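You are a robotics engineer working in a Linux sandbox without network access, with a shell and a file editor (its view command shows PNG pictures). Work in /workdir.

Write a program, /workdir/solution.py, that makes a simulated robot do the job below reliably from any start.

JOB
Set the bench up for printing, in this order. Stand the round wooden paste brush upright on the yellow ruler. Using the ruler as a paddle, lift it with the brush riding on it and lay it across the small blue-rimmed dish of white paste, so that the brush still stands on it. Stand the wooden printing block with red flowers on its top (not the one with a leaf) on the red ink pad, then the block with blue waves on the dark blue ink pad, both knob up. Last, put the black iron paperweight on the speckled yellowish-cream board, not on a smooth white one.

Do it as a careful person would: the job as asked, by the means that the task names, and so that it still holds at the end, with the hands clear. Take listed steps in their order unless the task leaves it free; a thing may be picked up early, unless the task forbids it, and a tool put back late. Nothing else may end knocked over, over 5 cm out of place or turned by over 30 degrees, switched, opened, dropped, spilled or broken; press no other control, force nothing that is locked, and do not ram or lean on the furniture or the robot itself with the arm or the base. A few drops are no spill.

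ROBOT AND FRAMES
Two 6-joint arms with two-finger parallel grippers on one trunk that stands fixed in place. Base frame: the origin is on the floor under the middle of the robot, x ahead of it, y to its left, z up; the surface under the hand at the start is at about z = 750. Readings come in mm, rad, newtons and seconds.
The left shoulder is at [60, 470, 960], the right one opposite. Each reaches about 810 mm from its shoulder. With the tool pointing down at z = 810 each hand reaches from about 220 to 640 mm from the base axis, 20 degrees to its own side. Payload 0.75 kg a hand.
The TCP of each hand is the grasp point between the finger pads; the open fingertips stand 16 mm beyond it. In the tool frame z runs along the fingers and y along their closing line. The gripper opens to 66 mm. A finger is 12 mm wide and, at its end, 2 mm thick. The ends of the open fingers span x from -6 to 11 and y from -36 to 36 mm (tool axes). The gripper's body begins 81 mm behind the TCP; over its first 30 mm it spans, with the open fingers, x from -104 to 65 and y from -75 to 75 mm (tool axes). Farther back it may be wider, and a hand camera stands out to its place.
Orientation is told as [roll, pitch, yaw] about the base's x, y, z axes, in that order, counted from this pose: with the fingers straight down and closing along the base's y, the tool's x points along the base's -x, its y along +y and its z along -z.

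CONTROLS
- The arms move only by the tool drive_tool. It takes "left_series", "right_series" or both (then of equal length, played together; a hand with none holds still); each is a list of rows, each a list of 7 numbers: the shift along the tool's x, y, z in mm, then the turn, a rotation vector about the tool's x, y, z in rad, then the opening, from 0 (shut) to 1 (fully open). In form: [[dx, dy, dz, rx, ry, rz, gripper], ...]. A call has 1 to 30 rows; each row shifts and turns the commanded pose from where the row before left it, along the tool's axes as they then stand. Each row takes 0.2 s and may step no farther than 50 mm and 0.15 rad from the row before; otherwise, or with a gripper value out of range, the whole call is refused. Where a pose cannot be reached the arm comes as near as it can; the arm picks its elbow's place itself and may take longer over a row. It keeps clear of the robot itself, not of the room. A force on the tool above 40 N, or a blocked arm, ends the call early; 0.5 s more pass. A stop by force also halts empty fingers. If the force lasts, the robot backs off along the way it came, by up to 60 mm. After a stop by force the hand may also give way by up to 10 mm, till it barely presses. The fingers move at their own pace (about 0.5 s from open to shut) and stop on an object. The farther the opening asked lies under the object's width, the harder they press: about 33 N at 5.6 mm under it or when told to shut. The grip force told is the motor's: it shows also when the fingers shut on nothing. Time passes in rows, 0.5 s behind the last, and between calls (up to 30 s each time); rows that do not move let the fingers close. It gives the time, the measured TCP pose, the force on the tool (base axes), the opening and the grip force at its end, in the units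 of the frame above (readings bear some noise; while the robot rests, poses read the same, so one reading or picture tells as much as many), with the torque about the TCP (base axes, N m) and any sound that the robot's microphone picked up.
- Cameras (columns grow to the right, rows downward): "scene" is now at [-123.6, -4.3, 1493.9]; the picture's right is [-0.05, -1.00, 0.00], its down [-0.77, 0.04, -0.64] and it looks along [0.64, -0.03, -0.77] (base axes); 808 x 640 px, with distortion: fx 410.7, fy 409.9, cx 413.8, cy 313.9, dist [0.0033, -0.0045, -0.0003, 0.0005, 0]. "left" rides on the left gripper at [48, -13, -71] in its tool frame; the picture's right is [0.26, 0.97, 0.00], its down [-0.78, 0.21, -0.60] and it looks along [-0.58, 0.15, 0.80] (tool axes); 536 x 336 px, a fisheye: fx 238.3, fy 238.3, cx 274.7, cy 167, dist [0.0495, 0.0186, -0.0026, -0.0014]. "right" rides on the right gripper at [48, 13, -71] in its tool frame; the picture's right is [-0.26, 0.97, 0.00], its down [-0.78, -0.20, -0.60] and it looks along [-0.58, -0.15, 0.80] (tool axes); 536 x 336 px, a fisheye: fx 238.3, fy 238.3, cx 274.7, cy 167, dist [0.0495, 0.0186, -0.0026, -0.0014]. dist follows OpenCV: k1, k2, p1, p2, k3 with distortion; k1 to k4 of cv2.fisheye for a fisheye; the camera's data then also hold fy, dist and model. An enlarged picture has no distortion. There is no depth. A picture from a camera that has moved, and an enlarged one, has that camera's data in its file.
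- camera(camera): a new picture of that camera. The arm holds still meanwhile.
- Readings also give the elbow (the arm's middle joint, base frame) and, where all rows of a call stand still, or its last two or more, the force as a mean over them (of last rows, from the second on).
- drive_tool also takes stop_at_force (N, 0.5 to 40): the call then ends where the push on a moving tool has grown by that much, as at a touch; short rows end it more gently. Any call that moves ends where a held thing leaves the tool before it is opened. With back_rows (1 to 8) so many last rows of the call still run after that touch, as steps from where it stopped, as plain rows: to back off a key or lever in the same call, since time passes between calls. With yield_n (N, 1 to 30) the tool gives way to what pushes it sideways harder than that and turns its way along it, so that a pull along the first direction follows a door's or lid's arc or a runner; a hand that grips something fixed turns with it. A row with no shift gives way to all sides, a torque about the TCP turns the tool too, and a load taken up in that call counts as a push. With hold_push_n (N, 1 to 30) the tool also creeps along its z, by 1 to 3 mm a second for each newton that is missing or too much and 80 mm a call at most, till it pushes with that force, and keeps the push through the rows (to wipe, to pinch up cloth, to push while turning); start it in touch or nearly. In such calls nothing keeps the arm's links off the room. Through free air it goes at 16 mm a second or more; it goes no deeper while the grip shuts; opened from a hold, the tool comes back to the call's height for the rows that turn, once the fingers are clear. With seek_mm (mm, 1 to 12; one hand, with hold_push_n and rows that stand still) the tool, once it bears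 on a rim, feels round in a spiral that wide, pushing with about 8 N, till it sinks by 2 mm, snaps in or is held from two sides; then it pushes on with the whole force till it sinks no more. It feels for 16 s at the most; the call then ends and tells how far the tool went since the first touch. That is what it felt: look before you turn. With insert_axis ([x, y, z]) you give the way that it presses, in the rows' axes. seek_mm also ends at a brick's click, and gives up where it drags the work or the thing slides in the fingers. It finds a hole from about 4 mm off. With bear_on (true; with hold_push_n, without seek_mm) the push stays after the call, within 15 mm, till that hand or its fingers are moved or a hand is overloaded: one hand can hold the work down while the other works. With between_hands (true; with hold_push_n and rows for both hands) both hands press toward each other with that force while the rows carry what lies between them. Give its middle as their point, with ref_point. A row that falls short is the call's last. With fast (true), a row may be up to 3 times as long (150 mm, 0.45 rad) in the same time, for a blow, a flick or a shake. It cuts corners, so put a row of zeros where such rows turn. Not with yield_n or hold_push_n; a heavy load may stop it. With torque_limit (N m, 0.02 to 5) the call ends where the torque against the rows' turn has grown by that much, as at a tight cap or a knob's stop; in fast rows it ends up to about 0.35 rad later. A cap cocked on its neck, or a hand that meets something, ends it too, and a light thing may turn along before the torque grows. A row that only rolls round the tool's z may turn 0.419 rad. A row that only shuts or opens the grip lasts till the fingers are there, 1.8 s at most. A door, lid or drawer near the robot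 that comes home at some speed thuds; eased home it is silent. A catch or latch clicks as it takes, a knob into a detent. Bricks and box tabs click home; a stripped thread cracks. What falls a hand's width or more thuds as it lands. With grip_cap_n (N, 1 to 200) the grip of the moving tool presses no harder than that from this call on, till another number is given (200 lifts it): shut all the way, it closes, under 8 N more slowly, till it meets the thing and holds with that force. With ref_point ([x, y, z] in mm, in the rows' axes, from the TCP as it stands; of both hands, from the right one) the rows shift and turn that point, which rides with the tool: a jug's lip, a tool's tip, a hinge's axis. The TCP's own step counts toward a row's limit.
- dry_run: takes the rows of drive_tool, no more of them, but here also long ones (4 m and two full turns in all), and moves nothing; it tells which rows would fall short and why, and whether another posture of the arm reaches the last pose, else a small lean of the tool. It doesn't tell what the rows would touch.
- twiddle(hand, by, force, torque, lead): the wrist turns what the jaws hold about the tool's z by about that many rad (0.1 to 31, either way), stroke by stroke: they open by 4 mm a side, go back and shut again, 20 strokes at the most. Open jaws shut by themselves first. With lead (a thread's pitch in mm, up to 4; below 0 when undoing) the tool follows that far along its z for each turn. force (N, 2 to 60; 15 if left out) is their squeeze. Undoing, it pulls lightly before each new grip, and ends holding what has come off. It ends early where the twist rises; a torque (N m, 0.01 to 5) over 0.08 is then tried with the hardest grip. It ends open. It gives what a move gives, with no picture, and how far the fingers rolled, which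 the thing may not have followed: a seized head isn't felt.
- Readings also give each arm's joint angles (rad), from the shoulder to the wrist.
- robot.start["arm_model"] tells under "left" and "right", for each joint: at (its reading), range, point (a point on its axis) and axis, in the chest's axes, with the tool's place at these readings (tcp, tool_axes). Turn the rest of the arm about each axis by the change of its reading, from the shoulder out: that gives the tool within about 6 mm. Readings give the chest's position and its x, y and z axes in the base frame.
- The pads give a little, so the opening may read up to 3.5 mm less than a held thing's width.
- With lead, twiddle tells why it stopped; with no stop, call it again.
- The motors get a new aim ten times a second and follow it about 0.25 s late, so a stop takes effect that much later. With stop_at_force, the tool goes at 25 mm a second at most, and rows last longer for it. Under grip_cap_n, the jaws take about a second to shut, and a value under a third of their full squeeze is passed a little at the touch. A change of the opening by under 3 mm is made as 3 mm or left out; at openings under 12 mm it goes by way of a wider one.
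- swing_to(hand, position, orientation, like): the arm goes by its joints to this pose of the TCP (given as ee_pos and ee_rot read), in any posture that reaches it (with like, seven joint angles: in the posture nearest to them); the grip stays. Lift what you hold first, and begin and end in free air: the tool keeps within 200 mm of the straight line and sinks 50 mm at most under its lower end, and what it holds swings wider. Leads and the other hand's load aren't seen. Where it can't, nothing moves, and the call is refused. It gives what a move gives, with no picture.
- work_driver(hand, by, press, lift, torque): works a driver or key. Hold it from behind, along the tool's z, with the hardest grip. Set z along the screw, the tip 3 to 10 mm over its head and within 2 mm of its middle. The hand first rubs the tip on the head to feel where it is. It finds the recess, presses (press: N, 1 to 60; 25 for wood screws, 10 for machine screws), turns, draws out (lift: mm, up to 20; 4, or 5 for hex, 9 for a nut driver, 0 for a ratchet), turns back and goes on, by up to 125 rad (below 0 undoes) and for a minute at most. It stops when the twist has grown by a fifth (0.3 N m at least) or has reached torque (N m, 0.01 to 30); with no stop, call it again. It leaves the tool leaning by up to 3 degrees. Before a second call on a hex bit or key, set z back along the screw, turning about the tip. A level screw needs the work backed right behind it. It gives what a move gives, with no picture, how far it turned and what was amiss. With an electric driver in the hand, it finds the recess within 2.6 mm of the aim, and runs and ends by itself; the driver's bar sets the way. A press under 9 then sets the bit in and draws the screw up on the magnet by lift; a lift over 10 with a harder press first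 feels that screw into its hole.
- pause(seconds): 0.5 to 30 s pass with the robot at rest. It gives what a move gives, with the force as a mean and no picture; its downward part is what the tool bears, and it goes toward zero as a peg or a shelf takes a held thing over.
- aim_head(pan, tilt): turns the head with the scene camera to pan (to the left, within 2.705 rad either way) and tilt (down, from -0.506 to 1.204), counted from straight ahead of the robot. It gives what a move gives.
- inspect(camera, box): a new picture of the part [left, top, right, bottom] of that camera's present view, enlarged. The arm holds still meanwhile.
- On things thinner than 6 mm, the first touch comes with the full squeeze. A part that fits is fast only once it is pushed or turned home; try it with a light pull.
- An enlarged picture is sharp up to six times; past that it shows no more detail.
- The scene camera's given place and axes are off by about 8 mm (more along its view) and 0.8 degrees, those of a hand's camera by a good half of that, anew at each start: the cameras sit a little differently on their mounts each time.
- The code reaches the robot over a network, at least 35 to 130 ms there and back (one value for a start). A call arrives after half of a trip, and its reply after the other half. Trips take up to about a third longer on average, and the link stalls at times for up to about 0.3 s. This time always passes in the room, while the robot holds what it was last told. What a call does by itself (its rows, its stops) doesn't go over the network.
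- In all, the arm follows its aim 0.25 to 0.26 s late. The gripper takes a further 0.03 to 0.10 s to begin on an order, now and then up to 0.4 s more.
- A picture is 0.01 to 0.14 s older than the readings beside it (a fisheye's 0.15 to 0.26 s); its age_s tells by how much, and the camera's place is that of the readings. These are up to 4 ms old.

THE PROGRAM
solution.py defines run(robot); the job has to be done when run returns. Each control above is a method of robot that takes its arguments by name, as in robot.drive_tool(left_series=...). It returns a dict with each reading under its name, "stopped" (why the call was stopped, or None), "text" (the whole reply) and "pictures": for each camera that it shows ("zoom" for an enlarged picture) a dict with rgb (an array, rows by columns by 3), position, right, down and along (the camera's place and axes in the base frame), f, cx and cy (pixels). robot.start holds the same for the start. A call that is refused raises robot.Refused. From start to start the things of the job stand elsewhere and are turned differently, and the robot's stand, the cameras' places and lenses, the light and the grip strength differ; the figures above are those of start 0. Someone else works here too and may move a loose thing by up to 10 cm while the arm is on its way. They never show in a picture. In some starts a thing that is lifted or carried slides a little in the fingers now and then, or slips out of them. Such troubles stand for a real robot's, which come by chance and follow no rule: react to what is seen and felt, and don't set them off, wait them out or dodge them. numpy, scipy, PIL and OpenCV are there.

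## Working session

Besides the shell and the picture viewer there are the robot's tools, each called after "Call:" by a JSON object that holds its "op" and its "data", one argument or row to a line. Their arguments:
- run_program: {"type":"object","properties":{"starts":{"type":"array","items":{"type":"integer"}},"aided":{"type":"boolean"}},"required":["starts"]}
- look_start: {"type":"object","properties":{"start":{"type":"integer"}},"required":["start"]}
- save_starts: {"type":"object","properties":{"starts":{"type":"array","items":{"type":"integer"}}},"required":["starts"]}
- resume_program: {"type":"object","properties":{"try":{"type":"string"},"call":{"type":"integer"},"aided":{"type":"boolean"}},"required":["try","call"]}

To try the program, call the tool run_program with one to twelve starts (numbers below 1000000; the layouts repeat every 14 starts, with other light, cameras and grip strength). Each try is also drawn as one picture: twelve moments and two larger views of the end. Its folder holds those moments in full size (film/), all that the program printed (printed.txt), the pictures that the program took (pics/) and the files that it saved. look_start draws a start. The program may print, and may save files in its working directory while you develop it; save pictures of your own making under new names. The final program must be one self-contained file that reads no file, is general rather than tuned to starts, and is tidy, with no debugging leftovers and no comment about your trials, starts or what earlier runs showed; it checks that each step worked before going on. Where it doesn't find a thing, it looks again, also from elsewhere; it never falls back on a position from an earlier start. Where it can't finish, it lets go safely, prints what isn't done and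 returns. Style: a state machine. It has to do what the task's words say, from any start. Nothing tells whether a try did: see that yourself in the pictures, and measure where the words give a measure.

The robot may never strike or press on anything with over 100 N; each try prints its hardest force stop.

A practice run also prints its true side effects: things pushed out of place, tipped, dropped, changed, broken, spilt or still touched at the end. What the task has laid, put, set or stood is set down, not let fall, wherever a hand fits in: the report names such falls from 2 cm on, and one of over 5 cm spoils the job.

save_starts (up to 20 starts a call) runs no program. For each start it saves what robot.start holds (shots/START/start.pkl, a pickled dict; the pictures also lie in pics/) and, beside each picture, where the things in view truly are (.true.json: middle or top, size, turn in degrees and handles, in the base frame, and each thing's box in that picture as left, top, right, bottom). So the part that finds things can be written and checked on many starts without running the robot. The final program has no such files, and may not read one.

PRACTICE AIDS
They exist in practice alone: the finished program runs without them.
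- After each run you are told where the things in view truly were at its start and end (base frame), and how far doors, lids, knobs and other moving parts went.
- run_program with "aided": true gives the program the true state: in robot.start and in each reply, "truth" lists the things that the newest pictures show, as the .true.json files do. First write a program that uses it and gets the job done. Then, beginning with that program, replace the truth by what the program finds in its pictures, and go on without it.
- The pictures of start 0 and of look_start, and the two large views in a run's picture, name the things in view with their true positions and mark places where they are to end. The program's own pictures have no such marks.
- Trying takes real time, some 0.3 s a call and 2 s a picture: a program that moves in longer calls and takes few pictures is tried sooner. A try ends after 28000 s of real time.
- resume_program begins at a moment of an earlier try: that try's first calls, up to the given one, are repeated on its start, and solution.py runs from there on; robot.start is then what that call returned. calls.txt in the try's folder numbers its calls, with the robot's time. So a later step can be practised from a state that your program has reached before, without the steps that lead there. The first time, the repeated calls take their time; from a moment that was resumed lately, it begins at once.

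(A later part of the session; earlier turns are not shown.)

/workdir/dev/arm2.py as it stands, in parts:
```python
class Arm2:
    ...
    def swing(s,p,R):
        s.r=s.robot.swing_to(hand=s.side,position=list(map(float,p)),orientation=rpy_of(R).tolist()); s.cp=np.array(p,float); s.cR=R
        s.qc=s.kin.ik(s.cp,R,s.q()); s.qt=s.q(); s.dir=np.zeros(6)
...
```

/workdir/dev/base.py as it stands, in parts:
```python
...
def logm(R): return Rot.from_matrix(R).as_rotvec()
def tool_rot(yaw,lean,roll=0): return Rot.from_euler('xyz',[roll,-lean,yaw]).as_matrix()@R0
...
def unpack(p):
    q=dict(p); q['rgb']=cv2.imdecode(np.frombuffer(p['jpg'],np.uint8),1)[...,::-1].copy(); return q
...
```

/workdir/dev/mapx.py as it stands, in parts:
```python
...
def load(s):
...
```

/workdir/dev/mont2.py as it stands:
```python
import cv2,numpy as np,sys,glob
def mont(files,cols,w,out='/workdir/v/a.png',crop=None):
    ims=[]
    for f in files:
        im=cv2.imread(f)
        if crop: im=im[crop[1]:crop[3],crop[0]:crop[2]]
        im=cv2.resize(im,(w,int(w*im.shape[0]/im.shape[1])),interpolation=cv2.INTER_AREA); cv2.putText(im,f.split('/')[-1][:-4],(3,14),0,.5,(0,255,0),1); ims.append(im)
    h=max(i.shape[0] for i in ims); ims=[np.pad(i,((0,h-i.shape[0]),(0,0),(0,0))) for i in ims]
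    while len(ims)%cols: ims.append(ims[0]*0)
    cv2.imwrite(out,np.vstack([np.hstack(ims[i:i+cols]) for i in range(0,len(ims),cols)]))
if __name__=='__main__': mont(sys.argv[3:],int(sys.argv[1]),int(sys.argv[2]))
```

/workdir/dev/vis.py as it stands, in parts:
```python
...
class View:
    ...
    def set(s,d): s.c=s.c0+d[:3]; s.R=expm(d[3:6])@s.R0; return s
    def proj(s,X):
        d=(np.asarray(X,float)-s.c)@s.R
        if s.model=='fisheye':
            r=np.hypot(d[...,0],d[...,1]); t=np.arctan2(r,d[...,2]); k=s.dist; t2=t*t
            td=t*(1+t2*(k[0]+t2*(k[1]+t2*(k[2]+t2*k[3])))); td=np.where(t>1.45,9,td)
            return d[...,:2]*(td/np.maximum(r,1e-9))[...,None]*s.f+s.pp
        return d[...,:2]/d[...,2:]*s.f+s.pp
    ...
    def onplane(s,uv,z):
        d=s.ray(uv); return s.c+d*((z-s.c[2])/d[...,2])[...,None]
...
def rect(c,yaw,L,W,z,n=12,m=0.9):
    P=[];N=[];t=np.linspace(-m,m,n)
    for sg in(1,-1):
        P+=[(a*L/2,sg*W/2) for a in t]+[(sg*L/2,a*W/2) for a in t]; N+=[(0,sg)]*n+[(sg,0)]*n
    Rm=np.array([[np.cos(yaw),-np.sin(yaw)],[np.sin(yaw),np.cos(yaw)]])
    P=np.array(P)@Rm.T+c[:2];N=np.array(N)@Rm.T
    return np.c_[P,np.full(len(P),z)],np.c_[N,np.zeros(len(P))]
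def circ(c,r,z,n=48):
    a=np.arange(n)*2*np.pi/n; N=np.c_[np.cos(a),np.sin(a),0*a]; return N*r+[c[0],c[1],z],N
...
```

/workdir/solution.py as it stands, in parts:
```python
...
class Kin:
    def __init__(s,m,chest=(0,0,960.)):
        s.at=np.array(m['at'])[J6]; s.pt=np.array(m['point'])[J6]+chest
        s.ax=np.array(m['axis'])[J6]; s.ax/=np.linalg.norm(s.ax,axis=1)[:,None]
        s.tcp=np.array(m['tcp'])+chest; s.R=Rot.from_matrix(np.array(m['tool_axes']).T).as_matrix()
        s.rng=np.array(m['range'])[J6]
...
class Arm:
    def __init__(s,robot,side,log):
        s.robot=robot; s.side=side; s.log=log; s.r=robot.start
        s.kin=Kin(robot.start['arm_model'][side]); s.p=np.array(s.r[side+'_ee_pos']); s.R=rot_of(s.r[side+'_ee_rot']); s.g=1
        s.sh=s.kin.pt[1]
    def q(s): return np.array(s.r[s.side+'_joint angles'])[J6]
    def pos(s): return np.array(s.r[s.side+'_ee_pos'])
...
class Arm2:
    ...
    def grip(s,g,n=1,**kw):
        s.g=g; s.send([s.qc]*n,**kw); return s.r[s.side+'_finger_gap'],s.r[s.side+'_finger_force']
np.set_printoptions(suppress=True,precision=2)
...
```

View /workdir/v/a.png

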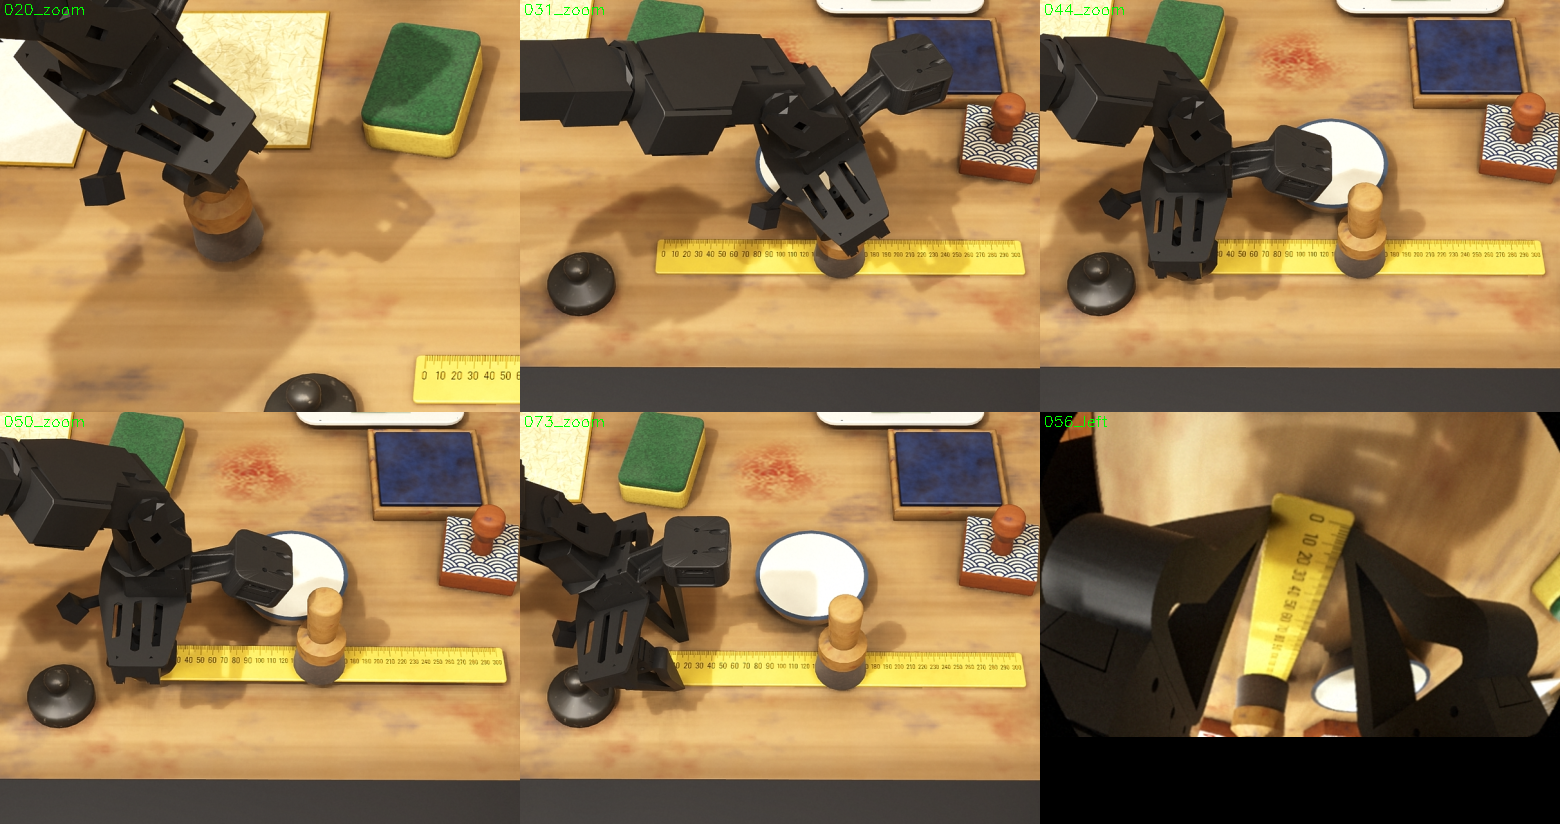

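```bash
cd /workdir
cd dev; cat > shapes.py <<'E'
from vis import *
import json
d=np.load('cal0.npy')
def V(i):
    p=json.load(open(f'../runs/002_start0/pics/0{i}_zoom.json')); p['rgb']=cv2.imread(f'../runs/002_start0/pics/0{i}_zoom.png')[...,::-1].copy(); return View(p).set(d)
def show(i,c,prof,extra=[],w=70):
    v=V(i); uv=v.proj([c[0],c[1],750+prof[-1][1]/2]); S=2; h=int(w*3.6*.8)
    x0,y0=int(uv[0]-h),int(uv[1]-h); im=cv2.resize(np.pad(v.rgb,((200,200),(200,200),(0,0)))[y0+200:y0+200+2*h,x0+200:x0+200+2*h],(520,520),interpolation=cv2.INTER_CUBIC); S=520/(2*h)
    im=(255*(im/255.)**.7).astype(np.uint8)
    for P in [circ(c,r,750+z,40)[0] for r,z in prof]+extra:
        for p in (v.proj(P)-[x0,y0]+.5)*S-.5: cv2.circle(im,(int(round(p[0])),int(round(p[1]))),1,(0,255,255),-1)
    return im
y=np.radians
A=[show(11,(416,229),[(22,0),(19.5,24),(21,24),(21,38),(13,42),(13.5,90),(10,94)],w=55),
show(17,(291,166),[(28,0),(28,9),(7,20),(11,30),(0,40)],w=42),
show(14,(275,-265),[(10,24),(8,40),(16,56),(16,68),(11,73)],[rect(np.array([275,-265.]),y(169),66,66,z,8,1)[0] for z in(750,774)],w=62),
show(13,(406,-27),[(38,0),(50,22),(46.3,22)],w=75),
show(15,(536,-335),[(1,18)],[rect(np.array([536,-335.]),y(156),L,L,z,8,1)[0] for L,z in((108,750),(108,764),(96,768))],w=100)]
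log=pickle.load(open('../runs/003_start0/log.pkl','rb')); v=View(unpack([e for e in log if e['kind']=='zoom'][0]['pic'])).set(d)
print(v.onplane([515,150],774)); A.append(cv2.resize(v.rgb[70:210,445:585],(520,520),interpolation=cv2.INTER_CUBIC))
cv2.imwrite('../v/a.png',np.vstack([np.hstack(A[:3]),np.hstack(A[3:])])[...,::-1])
E
python3 shapes.py
cat > e5.py <<'E'
def run(robot):
    L=Arm2(robot,'left',np.zeros(6))
    L.swing([330,250,900],tool_rot(0,0))
    for yaw in (0,-np.pi/2):
      for z in (766,782,810,840,870):
        for x in range(260,60,-5):
            R=tool_rot(yaw,0); p=np.array([x,100,z]); p1=np.array([330,100,z])
            rows=[[*map(float,L.cR.T@(p1-L.cp)),*map(float,logm(L.cR.T@R)),1],[*map(float,R.T@(p-p1)),0,0,0,1]]
            t=robot.dry_run(left_series=rows)['text']
            if 'short' in t and 'would fall short' in t and 'row 2' in t: print(yaw,z,x,t[:150]); break
    print(robot.dry_run(left_series=[[1,0,0,0,0,0,1]]))
E
cat base.py arm2.py e5.py > ../solution.py
```

```text
[785.652 414.072 774.   ]
```

View /workdir/v/a.png

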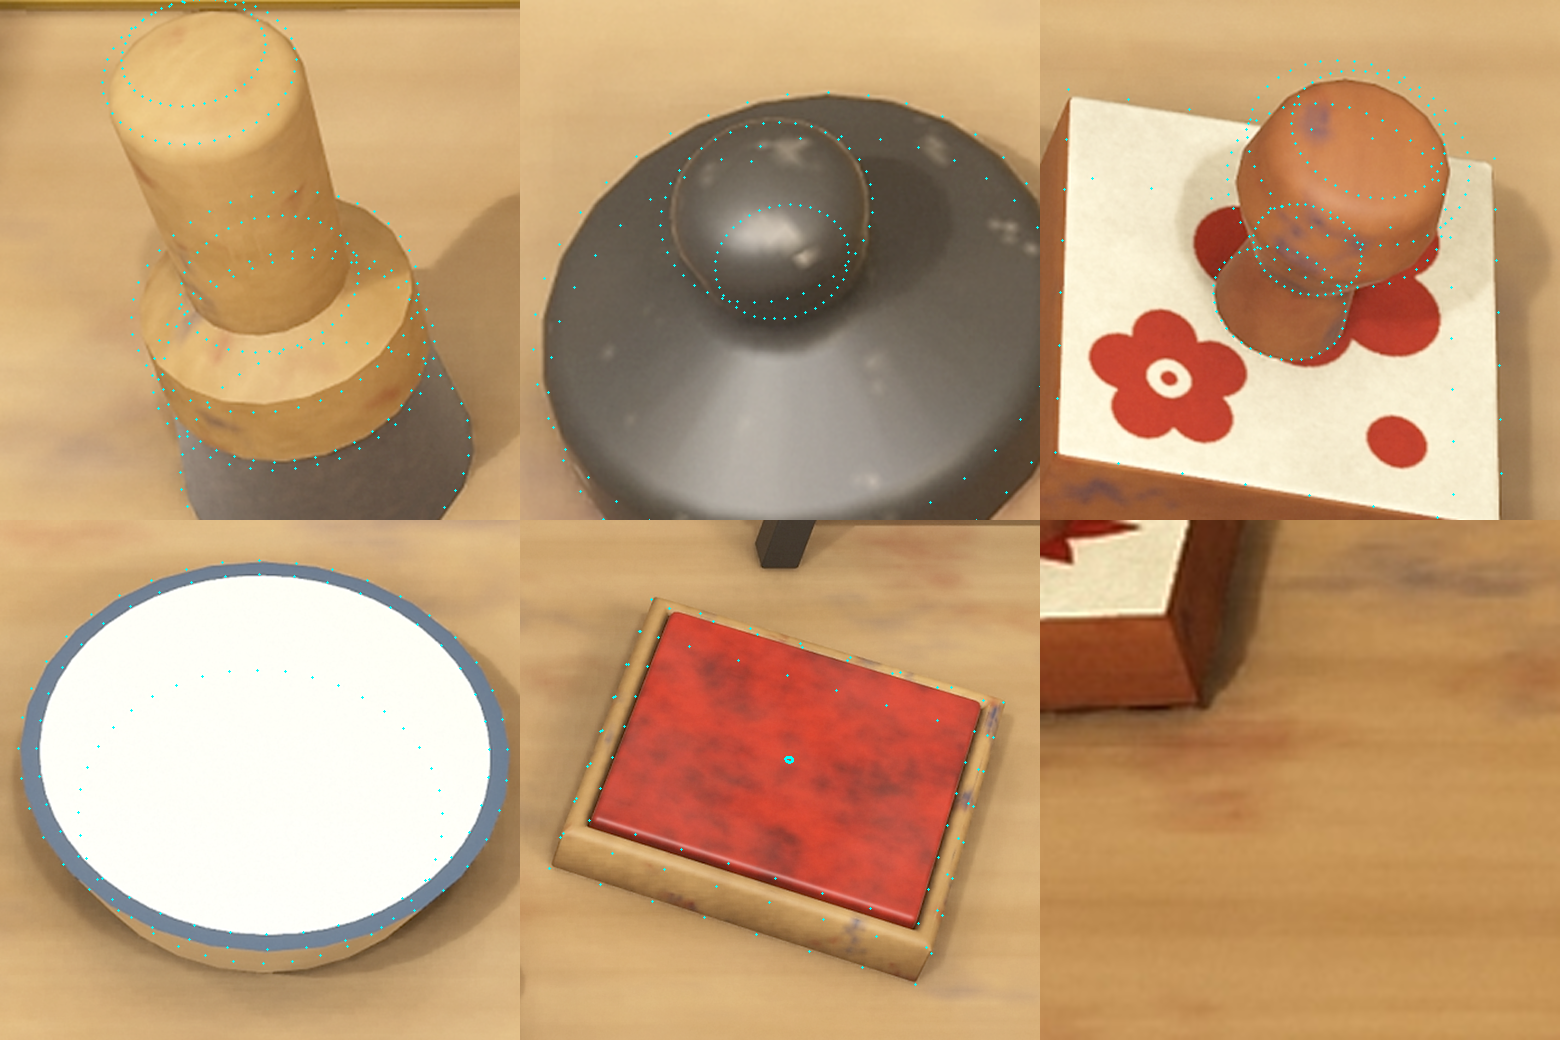

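Call:
{"op": "run_program", "data": {
  "starts": [1]
}}

```text
start 1: the program ran to its end; ended at 23 s after 165 calls; force stops 0; side effects: none; picture: runs/006_start1/film.png
truly, at the start (base frame, mm): round paste brush middle [422.0, 121.0, 797.0], turned 146.0 degrees; ruler middle [320.0, 18.0, 751.0], turned 95.0 degrees; dish of rice paste middle [450.0, 19.0, 761.0], turned -81.0 degrees; plum printing block middle [337.0, -239.0, 786.0], turned -152.0 degrees; red pigment pad middle [512.0, -306.0, 759.0], turned -140.0 degrees; wave printing block middle [394.0, -116.0, 786.0], turned -99.0 degrees; indigo pigment pad middle [540.0, -110.0, 759.0], turned -90.0 degrees; iron paperweight middle [234.0, 124.0, 770.0], turned -34.0 degrees; rough cream art board middle [415.0, 300.0, 751.0], turned 178.0 degrees; sponge middle [550.0, 165.0, 766.0]; kitchen scale tare button middle [624.0, -125.0, 769.0], slid to -0.0 (shut 0.0, open 2.0)
truly, at the end (base frame, mm): round paste brush middle [422.0, 121.0, 797.0], turned 146.0 degrees; ruler middle [320.0, 18.0, 751.0], turned 95.0 degrees; dish of rice paste middle [450.0, 19.0, 761.0], turned -81.0 degrees; plum printing block middle [337.0, -239.0, 786.0], turned -152.0 degrees; red pigment pad middle [512.0, -306.0, 759.0], turned -140.0 degrees; wave printing block middle [394.0, -116.0, 786.0], turned -99.0 degrees; indigo pigment pad middle [540.0, -110.0, 759.0], turned -90.0 degrees; iron paperweight middle [234.0, 124.0, 770.0], turned -34.0 degrees; rough cream art board middle [415.0, 300.0, 751.0], turned 178.0 degrees; sponge middle [550.0, 165.0, 766.0]; blank art board middle [560.0, 460.0, 751.0], turned -92.0 degrees; kitchen scale tare button middle [624.0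, -125.0, 769.0], slid to -0.0 (shut 0.0, open 2.0); rinsing bowl middle [730.0, 180.0, 784.0], turned -90.0 degrees; blank art board middle [560.0, 610.0, 751.0], turned -87.0 degrees; pink cards in an open sleeve middle [320.0, -550.0, 751.0], turned -90.0 degrees
truly, parts that move: kitchen scale tare button slides from 0 (shut) to 2 (open) mm: -0 at the start, -0 to -0 on the way, -0 at the end
0 766 225 left hand would fall short: row 2 (row 2: the arm would meet the robot's body; short by 9.0 mm and 0.0 rad; no clear posture reaches the last pose fro
0 782 200 left hand would fall short: row 2 (row 2: the arm would meet the robot's body; short by 5.0 mm and 0.0 rad; no clear posture reaches the last pose fro
0 810 190 left hand would fall short: row 2 (row 2: the arm would meet the robot's body; short by 4.0 mm and 0.0 rad; no clear posture reaches the last pose fro
0 840 185 left hand would fall short: row 2 (row 2: the arm would meet the robot's body; short by 4.0 mm and 0.0 rad; no clear posture reaches the last pose fro
-1.5707963267948966 766 235 left hand would fall short: row 2 (row 2: the arm would meet the robot's body; short by 4.0 mm and 0.0 rad; no clear posture reaches the last pose fro
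-1.5707963267948966 782 235 left hand would fall short: row 2 (row 2: the arm would meet the robot's body; short by 3.0 mm and 0.0 rad; no clear posture reaches the last pose fro
-1.5707963267948966 810 225 left hand would fall short: row 2 (row 2: the arm would meet the robot's body; short by 6.0 mm and 0.0 rad; no clear posture reaches the last pose fro
-1.5707963267948966 840 210 left hand would fall short: row 2 (row 2: the arm would meet the robot's body; short by 8.0 mm and 0.0 rad; no clear posture reaches the last pose fro
{'stopped': None, 'text': 'every row is in reach', 'every row is in reach': '', 'pictures': {}}
```

```bash
cd /workdir
mkdir -p src; cat > src/a_head.py <<'E'
"""Set the bench up for printing.

The program is a state machine (class Job). It finds the things with the head
camera, measures the errors of both arms and of all cameras against them, and
then takes up the first step of the job that does not hold, until all do.

Lengths are in mm and angles in rad. A pose is a 4x4 matrix in the base frame.
"""
import itertools
from dataclasses import dataclass, field

import cv2
import numpy as np
from scipy import ndimage
from scipy.spatial.transform import Rotation

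TABLE = 750.0
UP = np.array([0.0, 0.0, 1.0])


# ------------------------------------------------------------------ geometry

def turn(vector):
    """Rotation matrix of a rotation vector."""
    return cv2.Rodrigues(np.asarray(vector, float))[0]


def turn_vector(rotation):
    return Rotation.from_matrix(rotation).as_rotvec()


def pose_of(position, rotation):
    pose = np.eye(4)
    pose[:3, :3], pose[:3, 3] = rotation, position
    return pose


def level_pose(position, yaw):
    return pose_of(position, turn(UP * yaw))


def shifted(pose, shift):
    return pose_of(pose[:3, 3] + shift, pose[:3, :3])


def nudged(pose, change):
    """The pose shifted by change[:3] and turned on the spot by change[3:]."""
    return pose_of(pose[:3, 3] + change[:3], turn(change[3:]) @ pose[:3, :3])


def change_between(start, end):
    """The inverse of nudged."""
    return np.r_[end[:3, 3] - start[:3, 3], turn_vector(end[:3, :3] @ start[:3, :3].T)]


def placed(pose, points):
    return np.asarray(points, float) @ pose[:3, :3].T + pose[:3, 3]


def seen_from(pose, points):
    return (np.asarray(points, float) - pose[:3, 3]) @ pose[:3, :3]


def yaw_of(pose):
    return np.arctan2(pose[1, 0], pose[0, 0])


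def wrapped(angle, period=2 * np.pi):
    return (angle + period / 2) % period - period / 2


def unit(vectors):
    return vectors / np.maximum(np.linalg.norm(vectors, axis=-1, keepdims=True), 1e-9)


def heading(angle):
    return np.stack([np.cos(angle), np.sin(angle), np.zeros_like(angle)], -1)


FINGERS_DOWN = np.diag([-1.0, 1.0, -1.0])


def tool_pose(position, yaw, lean=0.0):
    """A hand that faces toward yaw, its fingers tipped forward from straight down by lean."""
    return pose_of(position, turn(UP * yaw) @ turn([0, -lean, 0]) @ FINGERS_DOWN)


E
cat > src/d_arm.py <<'E'
# ---------------------------------------------------------------------- arms

class Interrupted(Exception):
    """A move ended early or could not be made."""


class Arm:
    """One arm. Its poses and joint angles are true ones: the readings plus the measured offsets.

    The joints are soft and stick, so every command leads the aim by the sag and by the
    friction of the way that each joint is going.
    """

    JOINTS = [0, 1, 3, 4, 5, 6]
    OPENING = 66.0
    REACH = 580.0                    # shoulder to wrist, short of a straight elbow
    SLOP = np.array([2, 1.5, 2, 4, 4, 8]) / 1000

    def __init__(self, robot, side):
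        self.robot, self.side, self.reading = robot, side, robot.start
        model, chest = robot.start["arm_model"][side], np.array(robot.start["chest position"])
        self.zero, self.limits = (np.array(model[key])[self.JOINTS] for key in ("at", "range"))
        self.pivots = np.array(model["point"])[self.JOINTS] + chest
        self.axes = unit(np.array(model["axis"])[self.JOINTS])
        axes = Rotation.from_matrix(np.transpose(model["tool_axes"])).as_matrix()
        self.tool = pose_of(model["tcp"] + chest, axes)
        self.shoulder = self.pivots[1]
        self.wrist = seen_from(self.tool, self.pivots[4])
        self.lens = np.linalg.inv(self.read_pose()) @ camera_pose(robot.start["pictures"][side])
        self.offsets, self.trim, self.way = np.zeros(6), np.zeros(6), np.zeros(6)
        self.command, self.aim, self.gap_asked = self.read_pose(), self.joints(), self.OPENING

    # kinematics

    def forward(self, joints):
        """The tool's pose, with a point on each joint's axis and the axes."""
        chain, pivots, axes = np.eye(4), [], []
        for pivot, axis, angle in zip(self.pivots, self.axes, joints - self.zero):
            pivots.append(placed(chain, pivot))
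            axes.append(chain[:3, :3] @ axis)
            rotation = turn(axis * angle)
            chain = chain @ pose_of(pivot - rotation @ pivot, rotation)
        return chain @ self.tool, np.array(pivots), np.array(axes)

    def inverse(self, pose, joints):
        """The joint angles near the given ones that reach the pose."""
        weights = np.array([1, 1, 1, 200, 200, 200.0])
        for _ in range(60):
            now, pivots, axes = self.forward(joints)
            miss = change_between(now, pose) * weights
            if np.abs(miss).max() < 0.01:
                return joints
            jacobian = np.c_[np.cross(axes, now[:3, 3] - pivots), axes] * weights
            step = np.linalg.solve(jacobian @ jacobian.T + 0.1 * np.eye(6), jacobian @ miss)
            joints = joints + step * min(1.0, 0.3 / np.abs(step).max())
        raise Interrupted(f"the {self.side} arm cannot reach there")

    def stretch(self, pose):
        return np.linalg.norm(placed(pose, self.wrist) - self.shoulder)

    def bearing(self, point):
        """The direction from the shoulder to a point."""
        return np.arctan2(point[1] - self.shoulder[1], point[0] - self.shoulder[0])

    def twist(self, pose):
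        """How far the hand is turned from facing straight away from the shoulder."""
        facing = np.arctan2(-pose[0, 1], pose[1, 1])
        return wrapped(facing - self.bearing(placed(pose, self.wrist)))

    # readings

    def read(self, name):
        return np.array(self.reading[f"{self.side}_{name}"])

    def read_pose(self):
        rotation = Rotation.from_euler("xyz", self.read("ee_rot")).as_matrix() @ FINGERS_DOWN
        return pose_of(self.read("ee_pos"), rotation)

    def joints(self):
        return self.inverse(self.read_pose(), self.read("joint angles")[self.JOINTS]) + self.offsets

    def pose(self):
        return self.forward(self.joints())[0]

    def aimed_pose(self):
        return self.forward(self.aim)[0]

    def gap(self):
        return float(self.read("finger_gap"))

    # motion

    def led(self, joints):
        """The pose to command so that the joints come to these angles."""
        out = np.linalg.norm((self.forward(joints)[1][4] - self.shoulder)[:2])
        sag = np.array([0, -0.051 * out, -6, 0, 0, 0]) / 1000
        friction = np.array([1.5, 4.8 + 0.033 * out, 8, 3.3, 4.8, 1.5]) / 1000
        return self.forward(joints - self.offsets + sag + friction * self.way + self.trim)[0]

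    def drive(self, commands):
        rows = []
        for command in commands:
            step = np.linalg.inv(self.command) @ command
            rows.append([*step[:3, 3].tolist(), *turn_vector(step[:3, :3]).tolist(),
                         self.gap_asked / self.OPENING])
            self.command = command
        try:
            self.reading = self.robot.drive_tool(**{f"{self.side}_series": rows})
            trouble = self.reading["stopped"]
        except self.robot.Refused as refusal:
            self.reading, trouble = self.robot.pause(seconds=0.5), str(refusal)
        if trouble:
            self.command, self.aim, self.way = self.read_pose(), self.joints(), np.zeros(6)
            raise Interrupted(trouble)

    def swing(self, pose):
        """Go to a pose in free air by the joints; this also sets the commanded pose exactly."""
        self.way, self.trim = np.zeros(6), np.zeros(6)
        joints = self.inverse(pose, self.joints())
        command = self.led(joints)
        angles = Rotation.from_matrix(command[:3, :3] @ FINGERS_DOWN).as_euler("xyz")
        try:
            self.reading = self.robot.swing_to(hand=self.side, position=command[:3, 3].tolist(),
                                               orientation=angles.tolist())
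        except self.robot.Refused as refusal:
            raise Interrupted(str(refusal))
        self.command, self.aim = command, joints

    def move(self, goal, speed=120.0):
        """Go straight to a pose, easing in and out; speed is the mean one, in mm/s."""
        start = self.aimed_pose()
        change = change_between(start, goal)
        span = max(np.linalg.norm(change[:3]), 300 * np.linalg.norm(change[3:]))
        legs = int(span / (0.2 * speed) / 27) + 1
        rows = int(span / (0.2 * speed) / legs) + 3
        for leg in range(legs):
            commands = []
            for share in np.arange(1, rows + 1) / rows:
                eased = share * share * (3 - 2 * share)
                joints = self.inverse(nudged(start, change * (leg + eased) / legs), self.aim)
                self.way = np.clip(self.way + (joints - self.aim) / 0.0015, -1, 1)
                self.aim = joints
                commands.append(self.led(joints))
            self.drive(commands)

    def shift(self, shift, speed):
        self.move(shifted(self.aimed_pose(), shift), speed)

    def settle(self, tolerance=1.5):
        """Work off what the last move fell short by. Tells how far off the tool is left."""
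        for rounds_left in range(4, -1, -1):
            miss = self.aim - self.joints()
            change = change_between(self.pose(), self.aimed_pose())
            off = max(np.linalg.norm(change[:3]), 130 * np.linalg.norm(change[3:]))
            if off < tolerance or not rounds_left:
                return off
            wrong = np.abs(miss) > self.SLOP
            short = wrong & (np.sign(miss) * self.way > 0.5)
            self.trim += miss * np.where(short, 0.7, 0.25 * wrong)
            self.way = np.where(wrong, np.sign(miss), self.way)
            self.drive([self.led(self.aim)] * 2)

    def relax(self):
        """Stay where the tool is and stop pressing."""
        self.aim, self.way = self.joints(), np.zeros(6)
        self.drive([self.led(self.aim)] * 2)

    def set_gap(self, gap):
        self.gap_asked = min(gap, self.OPENING)
        self.drive([self.command] * 3)
        return self.gap()


E
cat > dev/e6.py <<'E'
import pickle
def camera_pose(p): return pose_of(p['position'],Rotation.from_matrix(np.transpose([p['right'],p['down'],p['along']])).as_matrix())
def pack(p):
    q={k:v for k,v in p.items() if k!='rgb'}; q['jpg']=cv2.imencode('.jpg',p['rgb'][...,::-1],[1,98,cv2.IMWRITE_JPEG_SAMPLING_FACTOR,cv2.IMWRITE_JPEG_SAMPLING_FACTOR_444])[1].tobytes(); return q
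def run(robot):
    log=dict(start={k:v for k,v in robot.start.items() if k!='pictures'},pics={c:pack(p) for c,p in robot.start['pictures'].items()},tiles=[],hands=[])
    arms=[Arm(robot,s) for s in('left','right')]
    park=lambda a:tool_pose([300,1.15*a.shoulder[1],1000],0)
    for a in arms: a.swing(park(a))
    robot.aim_head(pan=0.0,tilt=0.95)
    r=robot.camera(camera='scene'); log['truth']=r['truth']; log['scene']=pack(r['pictures']['scene'])
    for u in (120,310,500):
        r=robot.inspect(camera='scene',box=[u,195,u+220,415]); log['tiles'].append(pack(r['pictures']['zoom']))
    T={t['name']:np.array(t['centre']) for t in log['truth']}
    marks=[T[n] for n in('ruler','dish of rice paste','rough cream art board','red pigment pad','indigo pigment pad','plum printing block','wave printing block') if n in T]
    for a in arms:
        near=sorted(marks,key=lambda p:np.linalg.norm(p-a.shoulder))[:4]
        near.sort(key=a.bearing)
        for k,(m,(tw,lean)) in enumerate(itertools.product(near,((-.8,0),(.8,0.0)))):
            lean=0.45*((k//2+k)%2); yaw=a.bearing(m)+tw
            p=np.array([m[0],m[1],905.])-heading(yaw)*(30+200*lean); p[0]=max(p[0],260)
            P=tool_pose(p,yaw,lean)
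            while a.stretch(P)>550: P=shifted(P,-10*heading(a.bearing(P[:3,3])))
            try: a.move(P,140)
            except Interrupted as e: print('INT',e); continue
            a.reading=robot.pause(seconds=0.5)
            r=robot.camera(camera=a.side); log['hands'].append(dict(side=a.side,pic=pack(r['pictures'][a.side]),q=a.joints(),aim=a.aim,F=a.read('contact_force')))
        a.move(park(a),140)
    pickle.dump(log,open('log.pkl','wb'))
E
cat src/a_head.py src/d_arm.py dev/e6.py > solution.py; python3 - <<'E'
import sys; sys.path.insert(0,'/workdir/dev')
from vis import *
D=[]
for s in(0,3,7):
  log=pickle.load(open(f'/workdir/runs/003_start{s}/log.pkl','rb'))
  for e in log:
    if e['kind']=='move': side=e['side']; D.append((np.linalg.norm(e['p']-200*e['R'][:,2]-[60,470 if side=='left' else -470,960]),np.linalg.norm(e['r'][side+'_contact_force'])))
D=np.array(D)
for r in range(300,560,40): m=(D[:,0]>r)&(D[:,0]<r+40); print(r,m.sum(),D[m,1].max().round(1) if m.any() else '')
E
```

```text
300 60 15.7
340 144 17.0
380 81 18.4
420 117 19.1
460 222 21.1
500 102 26.9
540 123 27.7
```

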